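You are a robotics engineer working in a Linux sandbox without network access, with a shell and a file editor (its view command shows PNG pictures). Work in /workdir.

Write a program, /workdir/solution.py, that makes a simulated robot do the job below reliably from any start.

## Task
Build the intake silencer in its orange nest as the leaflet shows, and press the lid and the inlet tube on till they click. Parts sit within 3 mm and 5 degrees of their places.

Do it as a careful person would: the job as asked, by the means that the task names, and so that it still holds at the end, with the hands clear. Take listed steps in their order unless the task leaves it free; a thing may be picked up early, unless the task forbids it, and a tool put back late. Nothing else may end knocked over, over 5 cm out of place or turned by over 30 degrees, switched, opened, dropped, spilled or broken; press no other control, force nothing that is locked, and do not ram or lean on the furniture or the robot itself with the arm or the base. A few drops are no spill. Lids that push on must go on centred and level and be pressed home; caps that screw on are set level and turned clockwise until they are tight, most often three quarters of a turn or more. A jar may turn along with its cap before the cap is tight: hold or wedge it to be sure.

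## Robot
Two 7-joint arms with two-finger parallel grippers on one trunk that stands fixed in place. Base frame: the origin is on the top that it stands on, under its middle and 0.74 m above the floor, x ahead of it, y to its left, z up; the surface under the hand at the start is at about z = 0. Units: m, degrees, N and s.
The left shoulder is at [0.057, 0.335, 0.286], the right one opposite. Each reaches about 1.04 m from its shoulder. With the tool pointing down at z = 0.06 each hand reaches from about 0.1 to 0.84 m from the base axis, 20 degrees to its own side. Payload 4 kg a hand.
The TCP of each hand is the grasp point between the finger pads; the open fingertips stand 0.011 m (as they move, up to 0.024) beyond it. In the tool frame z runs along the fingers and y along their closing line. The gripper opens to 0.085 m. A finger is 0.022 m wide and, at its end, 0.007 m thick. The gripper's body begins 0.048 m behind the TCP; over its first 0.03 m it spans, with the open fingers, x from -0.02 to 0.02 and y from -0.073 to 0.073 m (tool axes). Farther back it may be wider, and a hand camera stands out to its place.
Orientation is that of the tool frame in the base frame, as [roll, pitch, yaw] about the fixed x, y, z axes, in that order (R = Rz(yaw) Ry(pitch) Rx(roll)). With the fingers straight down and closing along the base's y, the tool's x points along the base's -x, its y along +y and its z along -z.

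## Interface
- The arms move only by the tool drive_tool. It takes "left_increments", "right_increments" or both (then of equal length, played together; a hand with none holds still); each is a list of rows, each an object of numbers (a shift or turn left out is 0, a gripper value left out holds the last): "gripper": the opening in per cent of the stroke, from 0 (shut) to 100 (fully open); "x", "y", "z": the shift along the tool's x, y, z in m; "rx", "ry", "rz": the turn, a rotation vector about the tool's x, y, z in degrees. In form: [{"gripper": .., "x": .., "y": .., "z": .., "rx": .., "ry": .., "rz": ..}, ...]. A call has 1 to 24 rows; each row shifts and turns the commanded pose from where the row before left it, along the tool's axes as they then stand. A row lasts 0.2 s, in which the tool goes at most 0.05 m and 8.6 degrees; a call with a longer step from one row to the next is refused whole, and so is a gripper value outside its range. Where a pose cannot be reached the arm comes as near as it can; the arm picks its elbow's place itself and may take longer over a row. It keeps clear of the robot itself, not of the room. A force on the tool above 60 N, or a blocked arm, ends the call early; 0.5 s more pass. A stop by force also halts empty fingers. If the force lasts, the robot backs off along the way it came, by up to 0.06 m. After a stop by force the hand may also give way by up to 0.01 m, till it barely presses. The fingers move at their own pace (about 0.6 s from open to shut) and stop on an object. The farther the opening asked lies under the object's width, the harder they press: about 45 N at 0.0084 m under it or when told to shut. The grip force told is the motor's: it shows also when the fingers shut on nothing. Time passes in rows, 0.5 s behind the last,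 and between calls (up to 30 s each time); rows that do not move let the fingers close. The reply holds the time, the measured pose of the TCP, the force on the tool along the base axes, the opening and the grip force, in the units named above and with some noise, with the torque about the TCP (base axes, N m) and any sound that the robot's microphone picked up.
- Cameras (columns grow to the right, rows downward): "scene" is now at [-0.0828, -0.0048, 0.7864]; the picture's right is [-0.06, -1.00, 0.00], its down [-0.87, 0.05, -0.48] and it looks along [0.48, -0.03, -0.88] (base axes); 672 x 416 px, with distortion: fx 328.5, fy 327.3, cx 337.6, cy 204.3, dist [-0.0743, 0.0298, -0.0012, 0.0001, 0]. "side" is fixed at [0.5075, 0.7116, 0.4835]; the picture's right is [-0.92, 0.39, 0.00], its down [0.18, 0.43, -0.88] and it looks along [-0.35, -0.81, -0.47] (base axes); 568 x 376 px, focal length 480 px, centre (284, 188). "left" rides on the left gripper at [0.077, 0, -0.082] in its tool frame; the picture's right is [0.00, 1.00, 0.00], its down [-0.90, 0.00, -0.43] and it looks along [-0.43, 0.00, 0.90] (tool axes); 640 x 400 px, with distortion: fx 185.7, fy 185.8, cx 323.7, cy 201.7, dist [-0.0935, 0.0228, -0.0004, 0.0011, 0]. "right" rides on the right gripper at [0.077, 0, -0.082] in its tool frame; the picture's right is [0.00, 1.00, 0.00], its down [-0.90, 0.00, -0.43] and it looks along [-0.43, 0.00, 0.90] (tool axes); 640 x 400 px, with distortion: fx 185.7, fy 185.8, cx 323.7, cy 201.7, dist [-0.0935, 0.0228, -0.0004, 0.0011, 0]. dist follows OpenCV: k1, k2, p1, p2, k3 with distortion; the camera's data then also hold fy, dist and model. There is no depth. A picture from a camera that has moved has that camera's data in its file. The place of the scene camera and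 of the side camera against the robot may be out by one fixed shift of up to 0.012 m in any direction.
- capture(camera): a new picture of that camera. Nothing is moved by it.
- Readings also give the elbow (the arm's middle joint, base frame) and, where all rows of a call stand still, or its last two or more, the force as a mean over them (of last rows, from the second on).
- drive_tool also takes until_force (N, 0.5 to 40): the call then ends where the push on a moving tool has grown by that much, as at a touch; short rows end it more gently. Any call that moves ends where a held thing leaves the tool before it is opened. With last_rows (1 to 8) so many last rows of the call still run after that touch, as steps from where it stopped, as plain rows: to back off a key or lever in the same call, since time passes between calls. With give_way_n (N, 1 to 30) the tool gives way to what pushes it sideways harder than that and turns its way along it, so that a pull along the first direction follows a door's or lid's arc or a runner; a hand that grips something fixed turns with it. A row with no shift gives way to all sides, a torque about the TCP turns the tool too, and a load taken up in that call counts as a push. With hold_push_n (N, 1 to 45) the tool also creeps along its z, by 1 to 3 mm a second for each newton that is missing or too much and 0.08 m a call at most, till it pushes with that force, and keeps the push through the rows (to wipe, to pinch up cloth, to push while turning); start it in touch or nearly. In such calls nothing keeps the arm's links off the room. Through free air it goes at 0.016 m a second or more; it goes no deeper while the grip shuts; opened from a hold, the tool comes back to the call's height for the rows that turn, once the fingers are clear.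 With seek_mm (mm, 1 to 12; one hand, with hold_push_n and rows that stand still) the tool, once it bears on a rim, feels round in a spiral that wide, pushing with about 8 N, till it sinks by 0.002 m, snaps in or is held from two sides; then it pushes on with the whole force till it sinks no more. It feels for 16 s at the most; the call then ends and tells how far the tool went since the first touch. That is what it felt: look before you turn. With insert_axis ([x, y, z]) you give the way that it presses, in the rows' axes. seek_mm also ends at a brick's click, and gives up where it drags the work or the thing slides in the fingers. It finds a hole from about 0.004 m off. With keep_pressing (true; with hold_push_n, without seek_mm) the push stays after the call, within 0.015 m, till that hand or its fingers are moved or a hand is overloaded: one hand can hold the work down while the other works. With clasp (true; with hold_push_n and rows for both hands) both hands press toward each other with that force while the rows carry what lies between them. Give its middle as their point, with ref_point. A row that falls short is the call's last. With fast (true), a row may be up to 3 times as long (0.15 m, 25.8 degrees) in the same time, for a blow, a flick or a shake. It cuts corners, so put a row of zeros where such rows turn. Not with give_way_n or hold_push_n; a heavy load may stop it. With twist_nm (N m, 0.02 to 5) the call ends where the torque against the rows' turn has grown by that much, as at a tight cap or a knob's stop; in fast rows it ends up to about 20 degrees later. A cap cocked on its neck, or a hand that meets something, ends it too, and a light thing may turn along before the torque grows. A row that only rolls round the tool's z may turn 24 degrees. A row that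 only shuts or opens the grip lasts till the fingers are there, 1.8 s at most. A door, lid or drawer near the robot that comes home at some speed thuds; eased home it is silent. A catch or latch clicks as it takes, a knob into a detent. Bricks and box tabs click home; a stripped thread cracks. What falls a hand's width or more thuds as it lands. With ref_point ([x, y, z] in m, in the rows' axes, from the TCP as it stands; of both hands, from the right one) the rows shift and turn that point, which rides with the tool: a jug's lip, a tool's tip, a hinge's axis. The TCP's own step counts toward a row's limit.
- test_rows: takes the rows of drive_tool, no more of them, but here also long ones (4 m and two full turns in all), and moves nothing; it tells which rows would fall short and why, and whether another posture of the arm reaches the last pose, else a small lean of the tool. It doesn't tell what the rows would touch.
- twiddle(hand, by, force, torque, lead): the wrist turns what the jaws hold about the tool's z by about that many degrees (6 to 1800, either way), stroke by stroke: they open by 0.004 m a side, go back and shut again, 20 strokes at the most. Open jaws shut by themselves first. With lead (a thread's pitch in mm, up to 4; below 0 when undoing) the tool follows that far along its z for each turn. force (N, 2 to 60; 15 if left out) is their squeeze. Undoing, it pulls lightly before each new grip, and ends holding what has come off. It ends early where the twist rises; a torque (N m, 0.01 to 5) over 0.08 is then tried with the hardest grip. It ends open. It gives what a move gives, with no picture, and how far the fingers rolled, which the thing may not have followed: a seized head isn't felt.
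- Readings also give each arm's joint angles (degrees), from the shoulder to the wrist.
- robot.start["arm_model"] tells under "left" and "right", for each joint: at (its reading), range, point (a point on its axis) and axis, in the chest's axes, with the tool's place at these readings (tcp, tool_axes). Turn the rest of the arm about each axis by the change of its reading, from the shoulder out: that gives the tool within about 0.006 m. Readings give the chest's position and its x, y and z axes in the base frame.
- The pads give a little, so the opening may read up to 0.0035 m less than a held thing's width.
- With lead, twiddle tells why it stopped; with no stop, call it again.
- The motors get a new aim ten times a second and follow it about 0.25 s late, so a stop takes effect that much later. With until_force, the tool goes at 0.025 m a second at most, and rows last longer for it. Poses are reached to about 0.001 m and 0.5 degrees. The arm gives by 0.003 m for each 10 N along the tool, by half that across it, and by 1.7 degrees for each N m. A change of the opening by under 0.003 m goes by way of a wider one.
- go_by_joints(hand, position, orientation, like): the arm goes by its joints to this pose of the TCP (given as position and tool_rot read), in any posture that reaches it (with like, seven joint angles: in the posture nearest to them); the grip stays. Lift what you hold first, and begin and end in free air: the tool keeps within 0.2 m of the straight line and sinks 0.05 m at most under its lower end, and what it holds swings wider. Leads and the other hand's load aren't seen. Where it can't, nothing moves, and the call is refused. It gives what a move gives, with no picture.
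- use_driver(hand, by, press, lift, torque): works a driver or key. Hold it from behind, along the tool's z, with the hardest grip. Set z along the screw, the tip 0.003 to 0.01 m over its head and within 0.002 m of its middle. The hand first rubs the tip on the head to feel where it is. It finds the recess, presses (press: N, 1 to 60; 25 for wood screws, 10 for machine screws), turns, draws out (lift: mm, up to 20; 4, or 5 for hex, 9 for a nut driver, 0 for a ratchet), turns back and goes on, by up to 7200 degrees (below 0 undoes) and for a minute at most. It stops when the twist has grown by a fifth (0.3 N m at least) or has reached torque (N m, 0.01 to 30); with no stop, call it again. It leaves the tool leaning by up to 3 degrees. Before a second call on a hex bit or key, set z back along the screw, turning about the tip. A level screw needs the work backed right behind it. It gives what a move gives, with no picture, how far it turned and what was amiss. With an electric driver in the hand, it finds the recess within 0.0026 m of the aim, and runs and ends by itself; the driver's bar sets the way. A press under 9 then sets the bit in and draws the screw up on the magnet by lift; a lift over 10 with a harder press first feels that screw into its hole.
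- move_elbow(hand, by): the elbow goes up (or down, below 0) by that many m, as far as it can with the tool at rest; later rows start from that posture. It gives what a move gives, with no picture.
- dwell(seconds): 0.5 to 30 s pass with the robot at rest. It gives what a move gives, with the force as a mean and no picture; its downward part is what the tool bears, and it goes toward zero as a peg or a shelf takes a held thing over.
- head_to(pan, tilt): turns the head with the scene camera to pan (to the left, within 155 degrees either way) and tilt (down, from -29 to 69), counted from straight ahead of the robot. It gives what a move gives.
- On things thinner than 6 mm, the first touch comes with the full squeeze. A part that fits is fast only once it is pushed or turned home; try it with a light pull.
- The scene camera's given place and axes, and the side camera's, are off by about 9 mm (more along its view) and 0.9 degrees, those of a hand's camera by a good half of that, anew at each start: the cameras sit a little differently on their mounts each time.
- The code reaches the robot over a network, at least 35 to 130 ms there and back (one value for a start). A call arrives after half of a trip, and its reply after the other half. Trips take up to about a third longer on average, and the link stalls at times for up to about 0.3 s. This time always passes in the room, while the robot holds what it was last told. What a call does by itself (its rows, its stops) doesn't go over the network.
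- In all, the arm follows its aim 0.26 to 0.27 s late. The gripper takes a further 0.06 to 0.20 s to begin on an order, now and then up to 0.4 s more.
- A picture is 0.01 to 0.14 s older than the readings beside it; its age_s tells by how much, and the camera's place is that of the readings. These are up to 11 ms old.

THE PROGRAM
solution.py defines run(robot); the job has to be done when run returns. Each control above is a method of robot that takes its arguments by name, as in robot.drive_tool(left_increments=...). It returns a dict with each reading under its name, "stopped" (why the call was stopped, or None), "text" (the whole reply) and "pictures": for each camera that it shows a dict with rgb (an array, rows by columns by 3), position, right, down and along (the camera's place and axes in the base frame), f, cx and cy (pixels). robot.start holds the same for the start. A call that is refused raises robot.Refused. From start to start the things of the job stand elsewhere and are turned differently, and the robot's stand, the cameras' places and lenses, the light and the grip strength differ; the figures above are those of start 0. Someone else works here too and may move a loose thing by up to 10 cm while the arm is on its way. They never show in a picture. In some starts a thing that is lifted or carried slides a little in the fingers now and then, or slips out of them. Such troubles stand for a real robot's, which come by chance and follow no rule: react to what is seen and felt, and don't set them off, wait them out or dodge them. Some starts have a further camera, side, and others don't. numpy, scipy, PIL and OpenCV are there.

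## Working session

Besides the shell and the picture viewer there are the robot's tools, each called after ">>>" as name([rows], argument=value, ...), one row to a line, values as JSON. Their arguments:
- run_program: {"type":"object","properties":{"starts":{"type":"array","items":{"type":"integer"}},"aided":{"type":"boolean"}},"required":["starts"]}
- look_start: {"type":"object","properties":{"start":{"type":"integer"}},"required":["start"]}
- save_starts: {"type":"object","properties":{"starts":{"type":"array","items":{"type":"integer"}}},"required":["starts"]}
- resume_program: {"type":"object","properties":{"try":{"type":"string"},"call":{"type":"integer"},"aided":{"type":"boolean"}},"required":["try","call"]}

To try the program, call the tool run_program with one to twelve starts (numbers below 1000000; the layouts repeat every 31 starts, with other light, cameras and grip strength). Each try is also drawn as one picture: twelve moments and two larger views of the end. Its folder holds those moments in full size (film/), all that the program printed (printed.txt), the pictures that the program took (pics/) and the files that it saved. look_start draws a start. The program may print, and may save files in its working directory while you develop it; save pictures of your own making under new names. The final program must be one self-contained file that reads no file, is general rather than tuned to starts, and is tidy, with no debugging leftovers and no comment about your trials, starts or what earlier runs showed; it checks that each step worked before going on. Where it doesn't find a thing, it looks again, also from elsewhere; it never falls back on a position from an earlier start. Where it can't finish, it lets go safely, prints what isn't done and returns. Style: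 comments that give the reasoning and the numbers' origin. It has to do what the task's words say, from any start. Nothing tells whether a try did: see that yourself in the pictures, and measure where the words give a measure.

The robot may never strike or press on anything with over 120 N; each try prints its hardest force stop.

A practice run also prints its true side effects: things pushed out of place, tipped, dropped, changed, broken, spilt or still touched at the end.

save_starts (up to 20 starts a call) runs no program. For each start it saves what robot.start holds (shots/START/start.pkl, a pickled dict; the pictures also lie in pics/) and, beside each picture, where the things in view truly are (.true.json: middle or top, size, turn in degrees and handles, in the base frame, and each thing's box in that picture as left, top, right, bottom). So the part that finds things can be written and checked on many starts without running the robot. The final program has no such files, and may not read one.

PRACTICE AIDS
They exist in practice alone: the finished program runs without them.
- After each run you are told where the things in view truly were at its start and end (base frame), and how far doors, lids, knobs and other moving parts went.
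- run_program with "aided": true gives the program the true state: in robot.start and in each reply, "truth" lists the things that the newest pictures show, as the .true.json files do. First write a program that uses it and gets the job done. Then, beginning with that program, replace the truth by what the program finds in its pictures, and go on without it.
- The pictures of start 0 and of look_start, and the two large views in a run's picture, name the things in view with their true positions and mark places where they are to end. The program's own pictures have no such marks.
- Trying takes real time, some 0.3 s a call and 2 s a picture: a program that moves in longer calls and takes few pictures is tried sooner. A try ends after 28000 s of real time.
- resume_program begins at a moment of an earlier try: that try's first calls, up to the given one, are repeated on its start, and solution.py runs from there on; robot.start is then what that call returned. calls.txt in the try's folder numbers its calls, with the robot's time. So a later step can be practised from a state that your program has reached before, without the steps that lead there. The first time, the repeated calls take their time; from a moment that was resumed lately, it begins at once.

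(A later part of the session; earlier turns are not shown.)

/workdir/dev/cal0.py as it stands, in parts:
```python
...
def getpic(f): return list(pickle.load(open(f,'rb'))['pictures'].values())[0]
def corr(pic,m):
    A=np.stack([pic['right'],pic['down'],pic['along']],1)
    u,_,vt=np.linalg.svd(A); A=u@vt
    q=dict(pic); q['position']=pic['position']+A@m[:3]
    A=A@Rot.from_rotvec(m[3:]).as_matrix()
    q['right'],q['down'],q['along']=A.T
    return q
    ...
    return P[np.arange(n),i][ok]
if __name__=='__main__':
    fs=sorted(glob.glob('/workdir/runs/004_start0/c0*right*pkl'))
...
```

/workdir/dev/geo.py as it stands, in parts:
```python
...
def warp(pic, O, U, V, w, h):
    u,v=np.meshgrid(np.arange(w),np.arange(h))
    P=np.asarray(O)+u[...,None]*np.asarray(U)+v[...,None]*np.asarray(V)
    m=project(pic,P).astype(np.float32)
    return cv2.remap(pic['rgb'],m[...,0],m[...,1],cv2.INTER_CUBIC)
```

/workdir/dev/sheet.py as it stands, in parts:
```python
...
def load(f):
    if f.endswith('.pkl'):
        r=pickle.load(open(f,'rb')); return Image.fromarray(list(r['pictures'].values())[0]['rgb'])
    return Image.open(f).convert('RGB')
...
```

View /tmp/a.png

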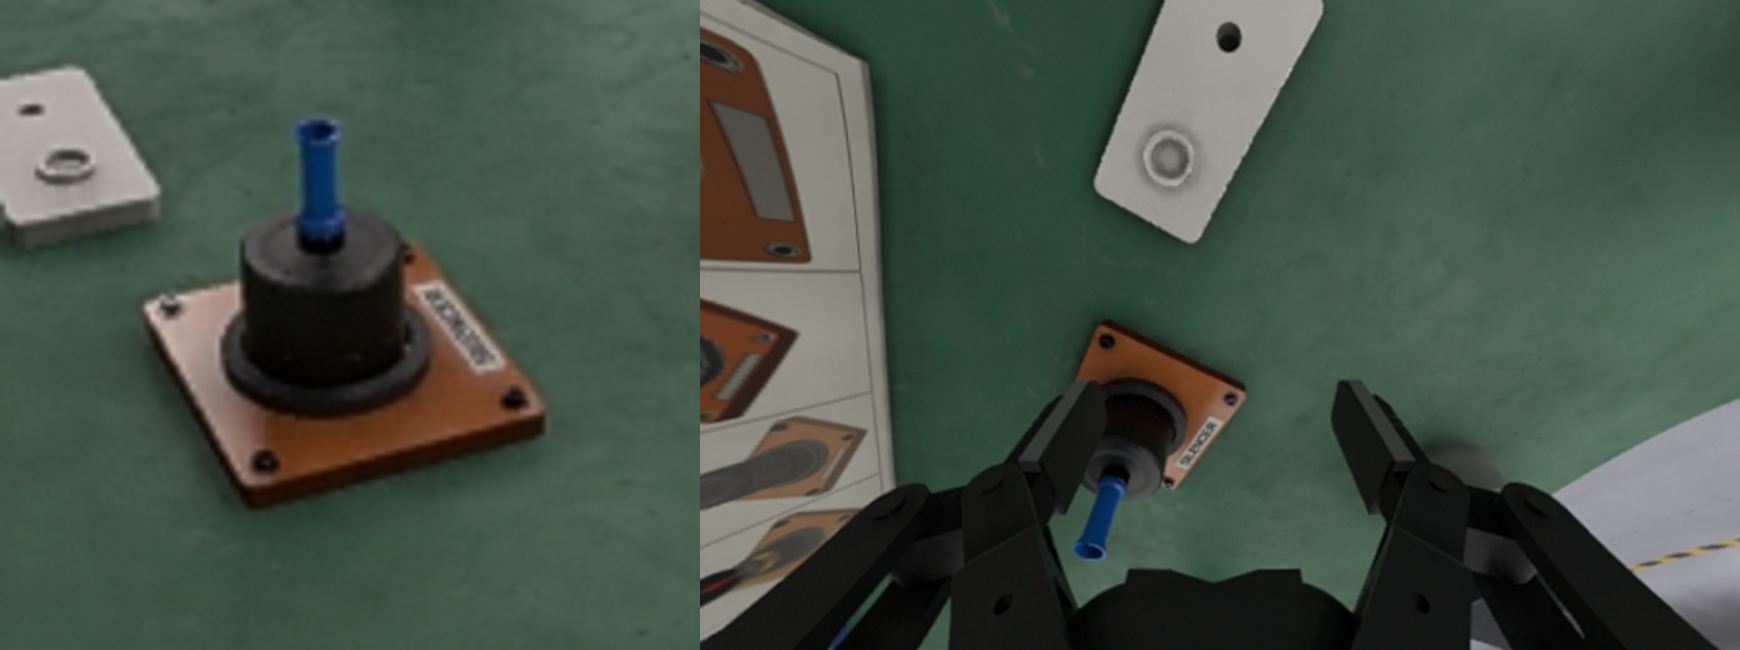

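>>> save_starts(starts=[31,32,33,38,43,44,54,55,56,57,85,88,116,119,1001,1002,1003,1004,1005,1006])

```text
shots/31: start.pkl, pics/000_scene.true.json, pics/000_right.true.json, pics/000_left.true.json, pics/000_side.true.json
shots/32: start.pkl, pics/000_scene.true.json, pics/000_right.true.json, pics/000_left.true.json, pics/000_side.true.json
shots/33: start.pkl, pics/000_scene.true.json, pics/000_right.true.json, pics/000_left.true.json, pics/000_side.true.json
shots/38: start.pkl, pics/000_scene.true.json, pics/000_right.true.json, pics/000_left.true.json, pics/000_side.true.json
shots/43: start.pkl, pics/000_scene.true.json, pics/000_right.true.json, pics/000_left.true.json, pics/000_side.true.json
shots/44: start.pkl, pics/000_scene.true.json, pics/000_right.true.json, pics/000_left.true.json, pics/000_side.true.json
shots/54: start.pkl, pics/000_scene.true.json, pics/000_right.true.json, pics/000_left.true.json, pics/000_side.true.json
shots/55: start.pkl, pics/000_scene.true.json, pics/000_right.true.json, pics/000_left.true.json, pics/000_side.true.json
shots/56: start.pkl, pics/000_scene.true.json, pics/000_right.true.json, pics/000_left.true.json, pics/000_side.true.json
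shots/57: start.pkl, pics/000_scene.true.json, pics/000_right.true.json, pics/000_left.true.json, pics/000_side.true.json
shots/85: start.pkl, pics/000_scene.true.json, pics/000_right.true.json, pics/000_left.true.json, pics/000_side.true.json
shots/88: start.pkl, pics/000_scene.true.json, pics/000_right.true.json, pics/000_left.true.json, pics/000_side.true.json
shots/116: start.pkl, pics/000_scene.true.json, pics/000_right.true.json, pics/000_left.true.json, pics/000_side.true.json
shots/119: start.pkl, pics/000_scene.true.json, pics/000_right.true.json, pics/000_left.true.json, pics/000_side.true.json
shots/1001: start.pkl, pics/000_scene.true.json, pics/000_right.true.json, pics/000_left.true.json, pics/000_side.true.json
shots/1002: start.pkl, pics/000_scene.true.json, pics/000_right.true.json, pics/000_left.true.json, pics/000_side.true.json
shots/1003: start.pkl, pics/000_scene.true.json, pics/000_right.true.json, pics/000_left.true.json, pics/000_side.true.json
shots/1004: start.pkl, pics/000_scene.true.json, pics/000_right.true.json, pics/000_left.true.json, pics/000_side.true.json
shots/1005: start.pkl, pics/000_scene.true.json, pics/000_right.true.json, pics/000_left.true.json, pics/000_side.true.json
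shots/1006: start.pkl, pics/000_scene.true.json, pics/000_right.true.json, pics/000_left.true.json, pics/000_side.true.json
```

```bash
cd /workdir; cat > dev/data.py <<'EOF'
import pickle, json, glob, os, numpy as np
SHORT={'silencer bowl':'bowl','slotted core':'core','pleated element':'element','silencer lid':'lid','inlet tube':'tube','leaflet':'leaflet','white peg board':'peg','blue elements bin':'bin'}
def starts(): return sorted(int(os.path.basename(d)) for d in glob.glob('/workdir/shots/*'))
def start(s):
    d=pickle.load(open(f'/workdir/shots/{s}/start.pkl','rb'))
    th={}
    for f in glob.glob(f'/workdir/shots/{s}/pics/*.true.json'):
        for t in json.load(open(f))['things']: th[SHORT[t['name']]]=t
    return d,th
EOF
cd dev; python3 - <<'EOF'
from data import *
from geo import *
for s in starts():
    d,th=start(s)
    out=[]
    for c in ('scene','left','right'):
        p=d['pictures'][c]; im=p['rgb'].astype(float)
        g=(im[...,1]>1.15*im[...,0])&(im[...,1]>1.05*im[...,2])
        out.append(f"{np.median(im[g],0).astype(int)} f{p['f']:.0f}")
    same=''
    if s>30:
        _,t0=start(s%31); same=[k+str(th[k]['centre'])+str(th[k]['tilt']) for k in th if k in t0 and np.abs(np.array(th[k]['centre'])-t0[k]['centre']).max()>0.002]
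    print(s,*out,d['pictures']['scene']['rgb'].shape,d['pictures']['left']['rgb'].shape,'side' in d['pictures'],same)
EOF
```

```text
0 [60 95 73] f328 [50 74 58] f186 [51 78 61] f186 (416, 672, 3) (400, 640, 3) True 
1 [55 87 67] f371 [66 94 72] f186 [52 79 63] f186 (416, 672, 3) (400, 640, 3) True 
2 [53 80 60] f352 [56 86 63] f186 [63 86 65] f186 (416, 672, 3) (400, 640, 3) True 
3 [53 93 76] f349 [53 81 64] f186 [58 87 68] f186 (416, 672, 3) (400, 640, 3) True 
4 [56 86 67] f356 [65 89 70] f186 [61 87 71] f186 (416, 672, 3) (400, 640, 3) True 
5 [52 80 61] f320 [61 90 70] f186 [64 96 76] f186 (416, 672, 3) (400, 640, 3) True 
6 [46 71 51] f369 [56 81 62] f186 [61 84 63] f186 (416, 672, 3) (400, 640, 3) True 
7 [53 74 55] f300 [59 91 69] f186 [67 85 66] f186 (416, 672, 3) (400, 640, 3) True 
8 [48 78 63] f280 [57 82 67] f186 [54 83 69] f186 (416, 672, 3) (400, 640, 3) True 
9 [51 79 61] f368 [56 81 64] f186 [55 82 66] f186 (416, 672, 3) (400, 640, 3) True 
10 [50 76 55] f354 [ 92 123  92] f186 [55 79 60] f186 (416, 672, 3) (400, 640, 3) True 
11 [54 81 62] f351 [62 95 78] f186 [57 78 62] f186 (416, 672, 3) (400, 640, 3) True 
12 [48 72 58] f327 [ 74 100  82] f186 [47 77 62] f186 (416, 672, 3) (400, 640, 3) True 
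13 [50 75 58] f289 [68 91 73] f186 [54 86 62] f186 (416, 672, 3) (400, 640, 3) True 
14 [53 83 62] f325 [59 86 66] f186 [62 91 69] f186 (416, 672, 3) (400, 640, 3) True 
15 [61 92 68] f348 [37 58 44] f186 [72 99 76] f186 (416, 672, 3) (400, 640, 3) True 
16 [61 96 74] f358 [61 88 67] f186 [61 89 71] f186 (416, 672, 3) (400, 640, 3) True 
17 [48 78 61] f332 [58 87 70] f186 [58 90 74] f186 (416, 672, 3) (400, 640, 3) True 
18 [ 65 101  77] f315 [ 77 108  82] f186 [ 74 105  81] f186 (416, 672, 3) (400, 640, 3) True 
19 [55 88 69] f374 [65 91 71] f186 [61 92 72] f186 (416, 672, 3) (400, 640, 3) True 
20 [52 80 62] f322 [55 80 64] f186 [60 85 66] f186 (416, 672, 3) (400, 640, 3) True 
21 [57 89 67] f299 [64 97 79] f186 [68 98 77] f186 (416, 672, 3) (400, 640, 3) True 
22 [52 79 60] f297 [ 74 105  83] f186 [ 73 104  80] f186 (416, 672, 3) (400, 640, 3) True 
23 [14 26 18] f296 [65 95 74] f186 [55 86 68] f186 (416, 672, 3) (400, 640, 3) True 
24 [54 87 68] f293 [64 97 77] f186 [63 94 75] f186 (416, 672, 3) (400, 640, 3) True 
25 [46 65 47] f351 [ 76 101  77] f186 [61 97 72] f186 (416, 672, 3) (400, 640, 3) True 
26 [47 71 52] f277 [55 77 57] f186 [69 89 64] f186 (416, 672, 3) (400, 640, 3) True 
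27 [47 74 54] f299 [55 79 59] f186 [54 81 63] f186 (416, 672, 3) (400, 640, 3) True 
28 [ 83 124  96] f361 [68 96 76] f186 [ 72 106  82] f186 (416, 672, 3) (400, 640, 3) True 
29 [50 77 57] f329 [54 76 55] f186 [64 89 66] f186 (416, 672, 3) (400, 640, 3) True 
30 [ 65 107  86] f361 [ 66 107  89] f186 [ 80 118  96] f186 (416, 672, 3) (400, 640, 3) True 
31 [53 86 66] f321 [63 95 74] f186 [62 88 67] f186 (416, 672, 3) (400, 640, 3) True []
32 [49 79 63] f371 [53 80 63] f186 [54 80 64] f186 (416, 672, 3) (400, 640, 3) True []
33 [62 90 73] f306 [55 89 72] f186 [74 99 85] f186 (416, 672, 3) (400, 640, 3) True []
38 [60 87 65] f282 [56 89 67] f186 [74 97 80] f186 (416, 672, 3) (400, 640, 3) True []
43 [61 92 74] f340 [70 96 77] f186 [50 79 59] f186 (416, 672, 3) (400, 640, 3) True []
44 [49 76 63] f280 [72 99 84] f186 [52 80 63] f186 (416, 672, 3) (400, 640, 3) True []
54 [ 64 102  78] f322 [60 88 68] f186 [61 91 69] f186 (416, 672, 3) (400, 640, 3) True []
55 [54 80 58] f339 [65 86 63] f186 [62 85 64] f186 (416, 672, 3) (400, 640, 3) True []
56 [58 82 64] f286 [ 80 109  92] f186 [66 98 72] f186 (416, 672, 3) (400, 640, 3) True []
57 [46 75 60] f342 [56 82 64] f186 [55 80 64] f186 (416, 672, 3) (400, 640, 3) True []
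85 [27 47 35] f303 [65 98 75] f186 [64 92 70] f186 (416, 672, 3) (400, 640, 3) True []
88 [49 84 66] f324 [55 85 68] f186 [57 87 71] f186 (416, 672, 3) (400, 640, 3) True []
116 [47 76 58] f369 [50 78 65] f186 [61 90 69] f186 (416, 672, 3) (400, 640, 3) True []
119 [37 60 45] f308 [62 91 73] f186 [63 95 75] f186 (416, 672, 3) (400, 640, 3) True []
1001 [54 80 57] f288 [71 97 70] f186 [58 83 60] f186 (416, 672, 3) (400, 640, 3) True []
1002 [46 72 54] f314 [58 83 63] f186 [53 80 61] f186 (416, 672, 3) (400, 640, 3) True []
1003 [51 80 61] f363 [54 80 62] f186 [53 78 61] f186 (416, 672, 3) (400, 640, 3) True []
1004 [58 84 67] f299 [ 75 108  90] f186 [54 85 65] f186 (416, 672, 3) (400, 640, 3) True []
1005 [64 88 65] f276 [ 88 123  97] f186 [ 70 109  79] f186 (416, 672, 3) (400, 640, 3) True []
1006 [48 75 59] f275 [59 85 70] f186 [53 76 59] f186 (416, 672, 3) (400, 640, 3) True []
```

```bash
cd /workdir/dev; cat > kin.py <<'EOF'
import numpy as np
from scipy.spatial.transform import Rotation as Rot
def turn(axis, a):
    x,y,z=axis; K=np.array([[0,-z,y],[z,0,-x],[-y,x,0]])
    return np.eye(3)+np.sin(a)*K+(1-np.cos(a))*K@K
class Arm:
    def __init__(s, start, h):
        m=start['arm_model'][h]; c=np.array(start['chest position'])
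        s.q0=np.radians(m['at']); s.pt=np.array(m['point'])+c; s.ax=np.array(m['axis']); s.ax/=np.linalg.norm(s.ax,axis=1,keepdims=True)
        s.tcp=np.array(m['tcp'])+c; s.R=np.array(m['tool_axes']).T; s.lim=np.radians(m['range'])
    def fk(s,q):
        R=np.eye(3); t=np.zeros(3); P=[];A=[]
        for i in range(7):
            P.append(R@s.pt[i]+t); A.append(R@s.ax[i])
            Ri=turn(s.ax[i],q[i]-s.q0[i]); t=t+R@(s.pt[i]-Ri@s.pt[i]); R=R@Ri
        return R@s.tcp+t, R@s.R, np.array(P), np.array(A)
    def step(s,q,p,R,W=np.ones(7)):
        for _ in range(3):
            p1,R1,P,A=s.fk(q)
            e=np.r_[p-p1,Rot.from_matrix(R@R1.T).as_rotvec()]
            J=np.c_[np.cross(A,p1-P),A].T*W
            q=q+W*(J.T@np.linalg.solve(J@J.T+1e-5*np.eye(6),e))
        return q
EOF
python3 - <<'EOF'
from kin import *
from data import *
import re
from base import down
d,_=start(0)
A={h:Arm(d,h) for h in('left','right')}
for h in A:
    p,R,P,ax=A[h].fk(np.zeros(7)); print(h,np.round(p,4),np.round(R,2).tolist(),np.round(P,4).tolist(),np.round(ax,2).tolist())
import pickle,glob
prev={}
for f in sorted(glob.glob('../runs/005_start0/c*.pkl'))+sorted(glob.glob('../runs/004_start0/c*.pkl'))[:22:3]:
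    h=f.split('_')[2]; r=pickle.load(open(f,'rb')); pic=r['pictures'][h]
    if 'left_position' not in r: 
        print(r.keys()); break
EOF
```

```text
left [0.0597 0.3287 1.3304] [[-1.0, 0.0, -0.0], [-0.0, -1.0, -0.0], [-0.0, -0.0, 1.0]] [[0.0599, 0.3301, 0.1575], [0.0599, 0.3355, 0.2858], [0.0599, 0.3418, 0.4962], [0.0598, 0.3355, 0.7066], [0.0598, 0.3291, 0.915], [0.0598, 0.329, 1.0209], [0.0598, 0.3287, 1.1883]] [[0.0, 0.0, -1.0], [0.0, 1.0, 0.0], [-0.0, -0.0, 1.0], [-0.0, 1.0, -0.0], [-0.0, -0.0, 1.0], [0.0, 1.0, -0.0], [-0.0, -0.0, 1.0]]
right [ 0.0598 -0.3286  1.3305] [[-1.0, 0.0, -0.0], [-0.0, -1.0, -0.0], [-0.0, -0.0, 1.0]] [[0.0599, -0.3299, 0.1575], [0.0599, -0.3352, 0.2858], [0.0599, -0.3417, 0.4962], [0.0599, -0.3353, 0.7066], [0.06, -0.3289, 0.915], [0.06, -0.3287, 1.021], [0.0599, -0.3286, 1.1885]] [[0.0, 0.0, 1.0], [0.0, 1.0, 0.0], [-0.0, 0.0, -1.0], [-0.0, 1.0, -0.0], [0.0, -0.0, -1.0], [-0.0, 1.0, -0.0], [0.0, 0.0, -1.0]]
dict_keys(['stopped', 'text', 'taken', 'truth', 'pictures'])
```

```bash
cd /workdir/dev; python3 - <<'EOF'
from kin import *
from data import *
import re
d,_=start(0)
A={h:Arm(d,h) for h in('left','right')}
def elbow(a,q): return a.fk(q)[2][3]
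for run in ('005','006'):
    prev={h:np.radians(d[h+'_joint angles']) for h in A}
    for l in open(f'../runs/{run}_start0/printed.txt'):
        m=re.match(r'go (\w+) \[(.*?)\] err \[(.*?)\].* J (\[.*\])',l)
        if not m: continue
        h=m[1]; q1=np.radians(eval(m[4])); a=A[h]; q=prev[h]
        pm=np.array(m[2].split(),float)+np.array(m[3].split(),float)/1000
        p0,R0,_,_=a.fk(q); p1,R1,_,_=a.fk(q1); rv=Rot.from_matrix(R1@R0.T).as_rotvec()
        for t in np.linspace(0,1,30)[1:]: q=a.step(q,p0+(p1-p0)*t,Rot.from_rotvec(rv*t).as_matrix()@R0)
        print(h,np.round(np.degrees(q1)).astype(int),'diff',np.round(np.degrees(q1-q)).astype(int),'elbow',np.round((elbow(a,q1)-elbow(a,q))*1000).astype(int),'fk',np.round((p1-pm)*1000,1))
        prev[h]=q1
EOF
```

```text
left [-57  11 -63  96  10  79 172] diff [0 0 0 0 0 0 0] elbow [0 0 0] fk [ 0.3 -0.4  0.5]
right [-11   7 -46  97   5  78 144] diff [0 0 0 0 0 0 0] elbow [0 0 0] fk [-0.   0.1 -0.1]
right [ 36  32 -43 104  26  55  90] diff [0 0 0 0 0 0 0] elbow [1 0 0] fk [0.2 0.2 0.1]
right [ 36  42 -36 105  34  44  89] diff [0 0 0 0 0 0 0] elbow [0 0 0] fk [-0.7 -0.  -0.4]
right [ 45  37 -22 108  21  39  41] diff [-1  0 -2  0  2  0 -1] elbow [ 4 -2 -1] fk [0.4 0.2 0.1]
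right [ 57  34  -6 110   6  36  -6] diff [-1  0 -1  0  1  0 -1] elbow [ 2 -1  0] fk [0.4 0.5 0.4]
right [56 30 -7 96  4 54 -5] diff [0 0 0 0 0 0 0] elbow [1 0 0] fk [ 0.1  0.1 -0.3]
right [ 19  40 -35 117   7  22  67] diff [ 1 -1  2  0 -4  0  4] elbow [-6  5  3] fk [0.6 0.5 0.4]
right [ 22  56 -47  91  24  60 109] diff [ 0  0  1  0 -1  0  1] elbow [-2  1  2] fk [-0.2 -0.  -0.2]
right [ 28  50 -54 103  50  54 135] diff [ 0  0 -1  0  1  0 -1] elbow [ 3 -1 -2] fk [-0.1  0.1  0. ]
right [ 20  39 -64 106  40  61 140] diff [0 0 0 0 0 0 0] elbow [0 0 0] fk [-0.2  0.4  0.4]
right [ 29  34 -44 136 110  26  71] diff [-1  1 -2  0 -1  1  1] elbow [ 7 -3 -3] fk [-0.   0.4  0.2]
right [ -5  51 -57 143 143  38  71] diff [-3  3 -6  0 -6  3  8] elbow [ 15 -18 -19] fk [-0.7  0.2 -0. ]
right [ 57  33  20 123 126 -19  69] diff [ 47  -9  66   2  59 -46 -65] elbow [-144  146   36] fk [-0.3  0.7 -0.1]
right [ 68  60  38  74 156 -80  31] diff [-1  0 -2  0  1  0 -1] elbow [ 3 -3  3] fk [-0.2  0.2  0. ]
right [ 55  55  48  96 123 -77 -14] diff [0 0 0 0 0 0 0] elbow [ 0  1 -1] fk [-0.5  0.4 -0.1]
right [ 34  14   4 145 116 -13  60] diff [-32  -2 -39  -1  10  11 -13] elbow [ 29 -55   5] fk [0.2 0.9 0.5]
right [  5  15 -32 145 172  -7  11] diff [-32   3 -37  -1  48   6 -50] elbow [ 31 -45  -4] fk [0.1 0.4 0.3]
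right [ 70  42  29 115 166 -53  28] diff [ 27   2  39   1 -28   0  31] elbow [-101   85  -11] fk [-0.6 -0.3 -0.2]
right [ 48  42  46 129 127 -58  10] diff [ 4  2  6  0 -2 -4  3] elbow [ -5  22 -11] fk [0.  0.3 0. ]
right [ 94  18  63 117 161 -56 -21] diff [0 0 1 0 0 0 0] elbow [-1  2 -1] fk [0.6 0.2 0.2]
right [ 60  11  74 103 170 -74  17] diff [0 0 0 0 0 0 0] elbow [0 0 0] fk [-0.7  0.4  0. ]
left [ 15  25 -55 119  27  50  94] diff [0 0 0 0 0 0 0] elbow [0 0 0] fk [-0.3 -0.   0.1]
left [ 21  37 -42 121  42  38  88] diff [0 0 0 0 0 0 0] elbow [0 0 0] fk [-0.1  0.5  0.2]
left [ 15  45 -58 120  54  47 134] diff [ 0  0 -1  0  1  0  0] elbow [ 2  1 -2] fk [-0.5 -0.1 -0.1]
left [  8  71 -88 121  74  79 172] diff [ -3  18 -19   0  11  22 -10] elbow [  65   10 -114] fk [-0.4 -0.2 -0.2]
left [   2   74 -110  118   66  100  175] diff [  4  11 -10   0   4  13  -7] elbow [ 31 -25 -72] fk [-0.4 -0.   0.1]
left [ 17  76 -82  96  61  94 130] diff [ 0 -1  2  0 -1 -1  1] elbow [-2  0  9] fk [-0.1  0.1 -0.1]
left [  19   89 -113  113   74  117  175] diff [  4  13 -14   0   5  17  -7] elbow [  5 -34 -95] fk [-0.1  0.6  0.1]
left [ -6  52 -86 145  95  52  99] diff [-10 -35  31   0   6 -49   2] elbow [-96  64 234] fk [-0.1  0.3 -0.3]
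left [ 10  69 -69 101  54  86 141] diff [ 0  1 -1  0  1  1 -1] elbow [ 3  2 -6] fk [-0.2  0.1  0.3]
left [-15  58 -80 142  92  53 111] diff [0 0 0 0 0 0 0] elbow [-1 -1  2] fk [ 0.   0.8 -0.2]
left [ -15  117 -146  132   74  117  175] diff [ 27  39 -49   1  10  60 -25] elbow [  60 -167 -283] fk [0.1 0.2 0.1]
left [ -2  76 -81 109  63  96 136] diff [ -4 -26  29   0 -10 -32  15] elbow [ -6  22 187] fk [-0.   0.3 -0.3]
left [-32  62 -86 145  89  56 124] diff [ -2 -14  12   0   2 -19   2] elbow [-39 -11  97] fk [-0.4 -0.2 -0.1]
left [ -26  114 -146  133   68  117  175] diff [ 26  35 -44   1   6  53 -27] elbow [  94 -148 -253] fk [ 0.1 -0.4  0.1]
left [  45   81 -102   88   81  102  165] diff [ -2  -7  10   0  -7 -10   1] elbow [ 7 16 51] fk [-0.1  0.1 -0.2]
left [ 48  84 -98  87  85  99 165] diff [0 0 0 0 0 0 0] elbow [0 0 0] fk [ 0.1 -0.   0. ]
left [  25   97 -107  115   99   79  162] diff [0 0 0 0 0 0 0] elbow [ 0 -1 -2] fk [ 0.3 -0.2  0.3]
left [ 52  80 -96  79  79 103 168] diff [ 0 -1  2  0 -2 -2  0] elbow [ 0  2 10] fk [0.8 0.1 0. ]
right [-68  15 -71  95  15  80 175] diff [-26   8 -36  -1  10   2 -12] elbow [ -2 -63 -10] fk [-0.  -0.4  0.2]
left [  9  16 -37 103  11  65 100] diff [10 -4 15  0 -6 -1  6] elbow [-24 -22   7] fk [-0.2 -0.1  0.4]
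left [ 39  33 -16  97  11  51  61] diff [ 6 -1  9  0 -7 -1  6] elbow [-20 -15   5] fk [-0.7  0.6 -0.4]
left [ 39  33 -16  98  11  50  62] diff [0 0 0 0 0 0 0] elbow [-1  0  0] fk [-0.3 -0.4  0.1]
left [ 38  21 -20 118  10  42  56] diff [-2  0 -2  0  1  0 -1] elbow [ 4  3 -1] fk [ 0.1 -0.3  0.1]
left [ 29  18 -14 126   7  37  52] diff [0 0 0 0 0 0 0] elbow [1 1 0] fk [-0.5  0.4  0. ]
left [ 29  17 -14 126   7  37  53] diff [0 0 0 0 0 0 0] elbow [ 0 -1  0] fk [-0.3  0.   0.1]
left [ 40  21 -16 118   8  42  39] diff [-1  0 -1  0  1  0 -1] elbow [2 2 0] fk [-0.   0.  -0.5]
left [ 15  15 -15 131   6  35  65] diff [-1  0 -1  0  0  0  0] elbow [1 1 0] fk [-0.6 -0.1 -0.4]
left [ 15  14 -14 131   6  36  66] diff [0 0 0 0 0 0 0] elbow [0 0 0] fk [0.3 0.3 0. ]
left [ 38  21 -18 119  10  42  38] diff [-1  0 -1  0  1  0 -1] elbow [3 2 0] fk [-0.3  0.4  0.2]
left [ 57  41 -22  85  17  57  37] diff [ 0  0 -1  0  1  0  0] elbow [ 2  1 -1] fk [-0.6 -0.2  0.2]
left [ 58  40 -21  86  16  57  37] diff [ 1  0  1  0 -1  0  1] elbow [-3 -1  1] fk [-0.4 -0.1  0.2]
left [ 34  24 -25 120  16  39  50] diff [-1  0 -2  0  1  0 -1] elbow [ 4  3 -1] fk [-0.2 -0.   0.3]
left [ 67  40 -24  87  18  57  24] diff [ 0  0 -1  0  0  0  0] elbow [2 0 0] fk [ 0.2  0.1 -0.2]
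left [ 67  40 -24  87  18  57  25] diff [0 0 0 0 0 0 0] elbow [1 0 0] fk [-0.6 -0.1 -0.1]
left [ 32  24 -26 121  16  39  51] diff [0 0 0 0 0 0 0] elbow [0 0 0] fk [-1.1 -0.  -0.3]
left [  1   6 -26 112   3  63  92] diff [-1  0 -1  0  0  0  0] elbow [0 1 0] fk [-0.2 -0.  -0.1]
```

```bash
cd /workdir/dev; cat > col.py <<'EOF'
from data import *
from geo import *
def norm(rgb):
    im=rgb.astype(np.float32)
    g=(im[...,1]>1.2*im[...,0])&(im[...,1]>1.08*im[...,2])
    return im/np.median(im[g],0)*np.float32([.65,1,.77])
if __name__=='__main__':
    ims=[]
    for s in (0,23,28,85,7,2,26,12,24,14,8,25):
        d,th=start(s); p=dict(d['pictures']['scene']); p['rgb']=norm(p['rgb'])
        c=np.mean([th[k]['centre'] for k in ('bowl','core','lid','tube','element')],0); st=0.0012
        im=warp(p,[c[0]+.27,c[1]+.29,0],[0,-st,0],[-st,0,0],480,450)
        im=np.clip(im*90,0,255).astype(np.uint8); cv2.putText(im,str(s),(5,15),0,.5,(255,0,0)); ims.append(im)
    cv2.imwrite('/tmp/a.png',np.vstack([np.hstack(ims[i:i+4]) for i in range(0,12,4)])[...,::-1])
EOF
python3 col.py
```

```text
(no output)
```

View /tmp/a.png

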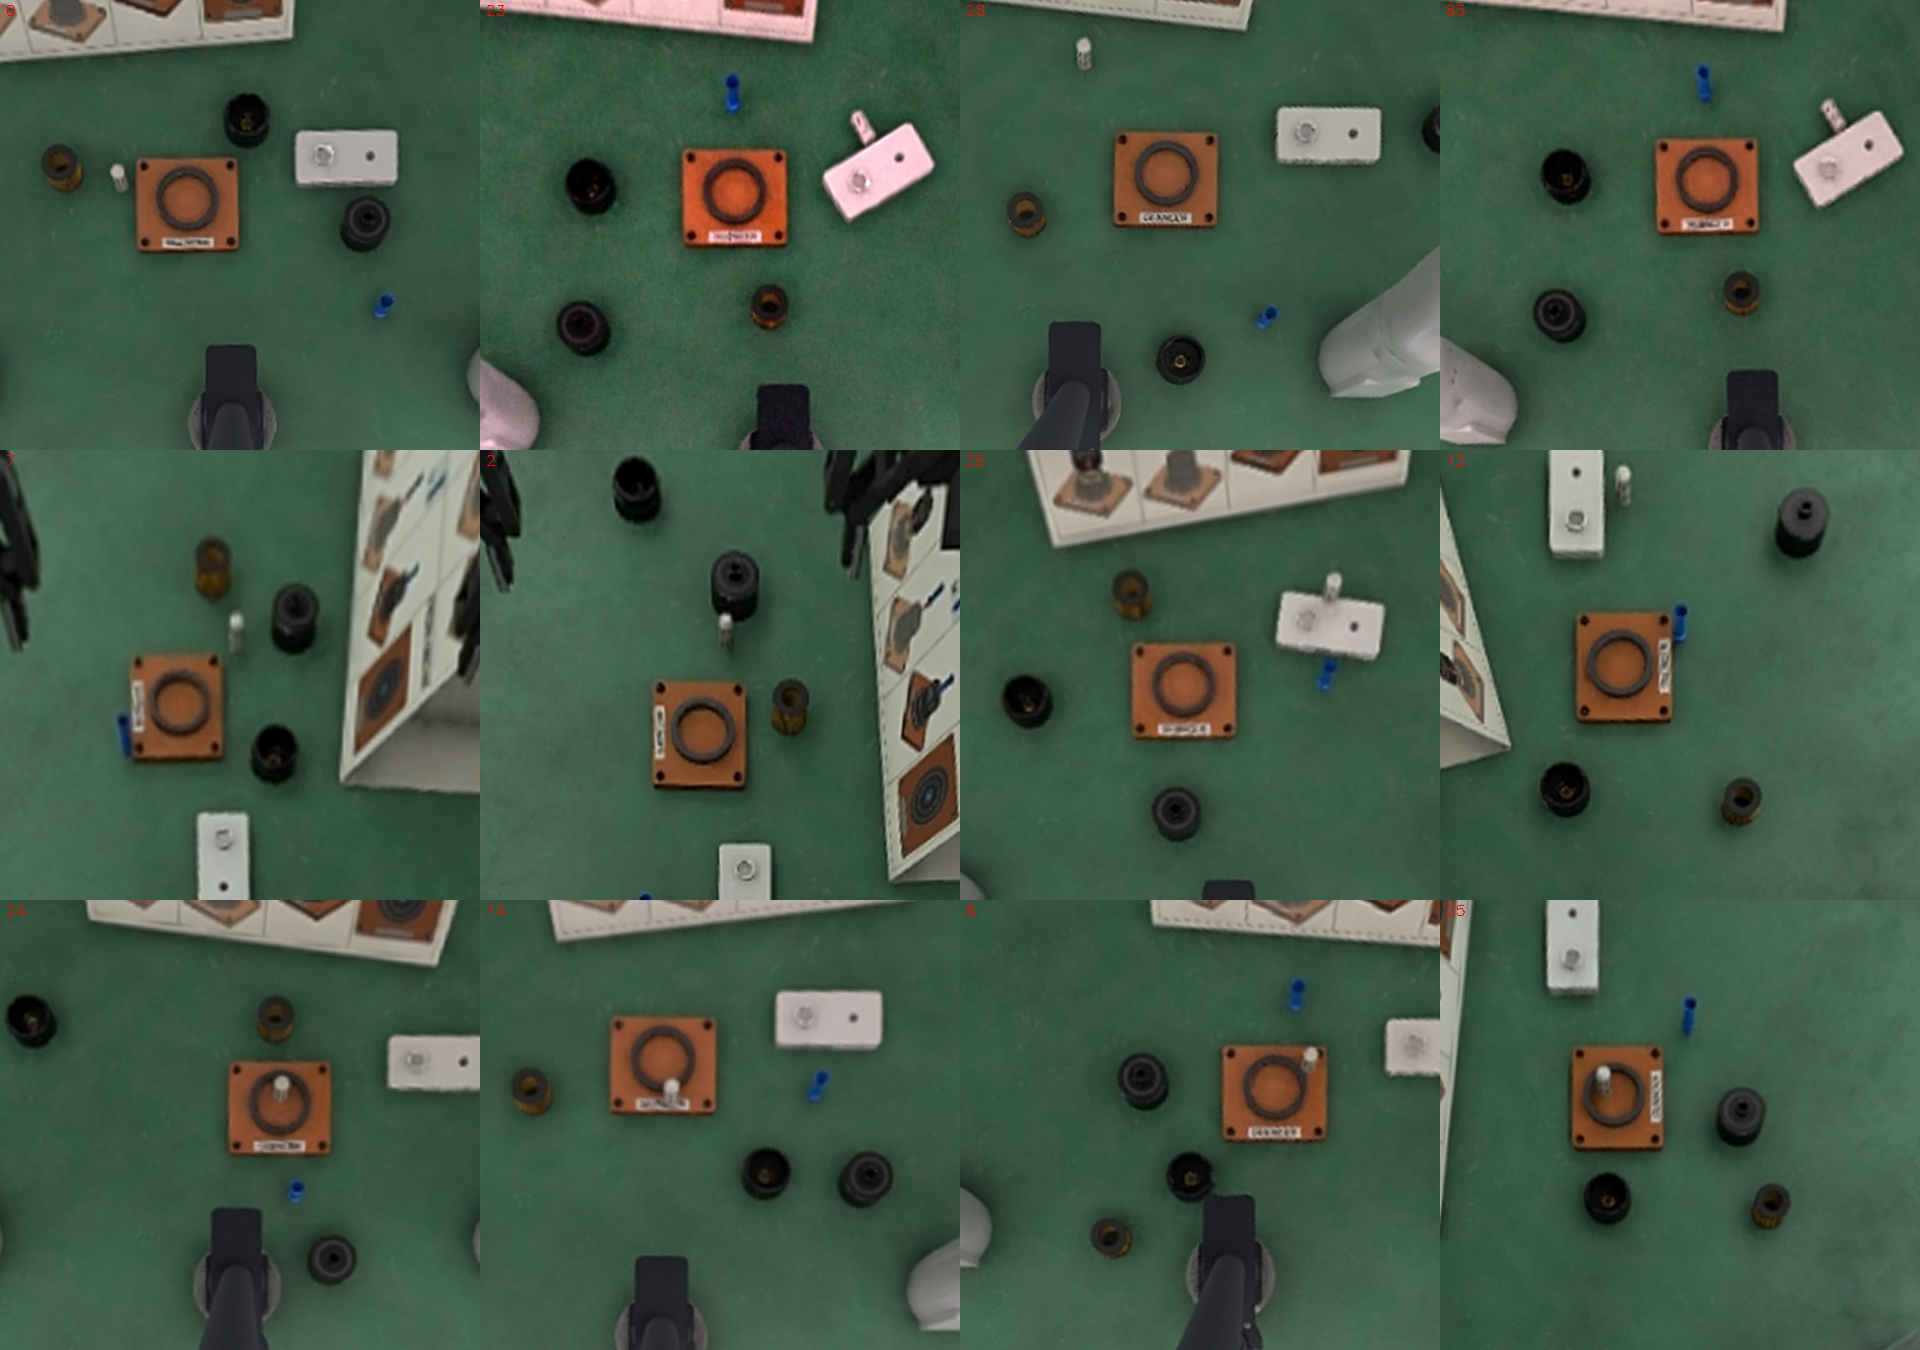

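```bash
cd /workdir/dev; cat > /tmp/t.py <<'EOF'
import sys; sys.path.insert(0,'/workdir/dev')
from cal0 import *
cal=pickle.load(open('/workdir/dev/cal5.pkl','rb'))
a=np.radians(-86); ex=np.array([np.cos(a),np.sin(a),0]); ey=np.array([-np.sin(a),np.cos(a),0]); c=np.array([.547,.138,0])-0.0965*ey
rows=[]
for sl in (55,60):
    up=ey*np.cos(np.radians(sl))+np.array([0,0,np.sin(np.radians(sl))])
    ims=[]
    for f in ('c024','c026','c028'):
        p=corr(getpic(glob.glob(f'/workdir/runs/004_start0/{f}*')[0]),cal['left'][:6]); s=0.001
        im=warp(p,c-0.25*ex+0.35*up,s*ex,-s*up,500,380).copy()
        for v in range(0,351,50): cv2.line(im,(0,350-v),(20,350-v),(255,0,0))
        cv2.rectangle(im,(40,350),(460,350-int(265/np.sin(np.radians(sl)))),(255,0,0))
        ims.append(im)
    rows.append(np.hstack(ims))
cv2.imwrite('/tmp/a.png',np.vstack(rows)[...,::-1])
EOF
python3 /tmp/t.py
```

```text
(no output)
```

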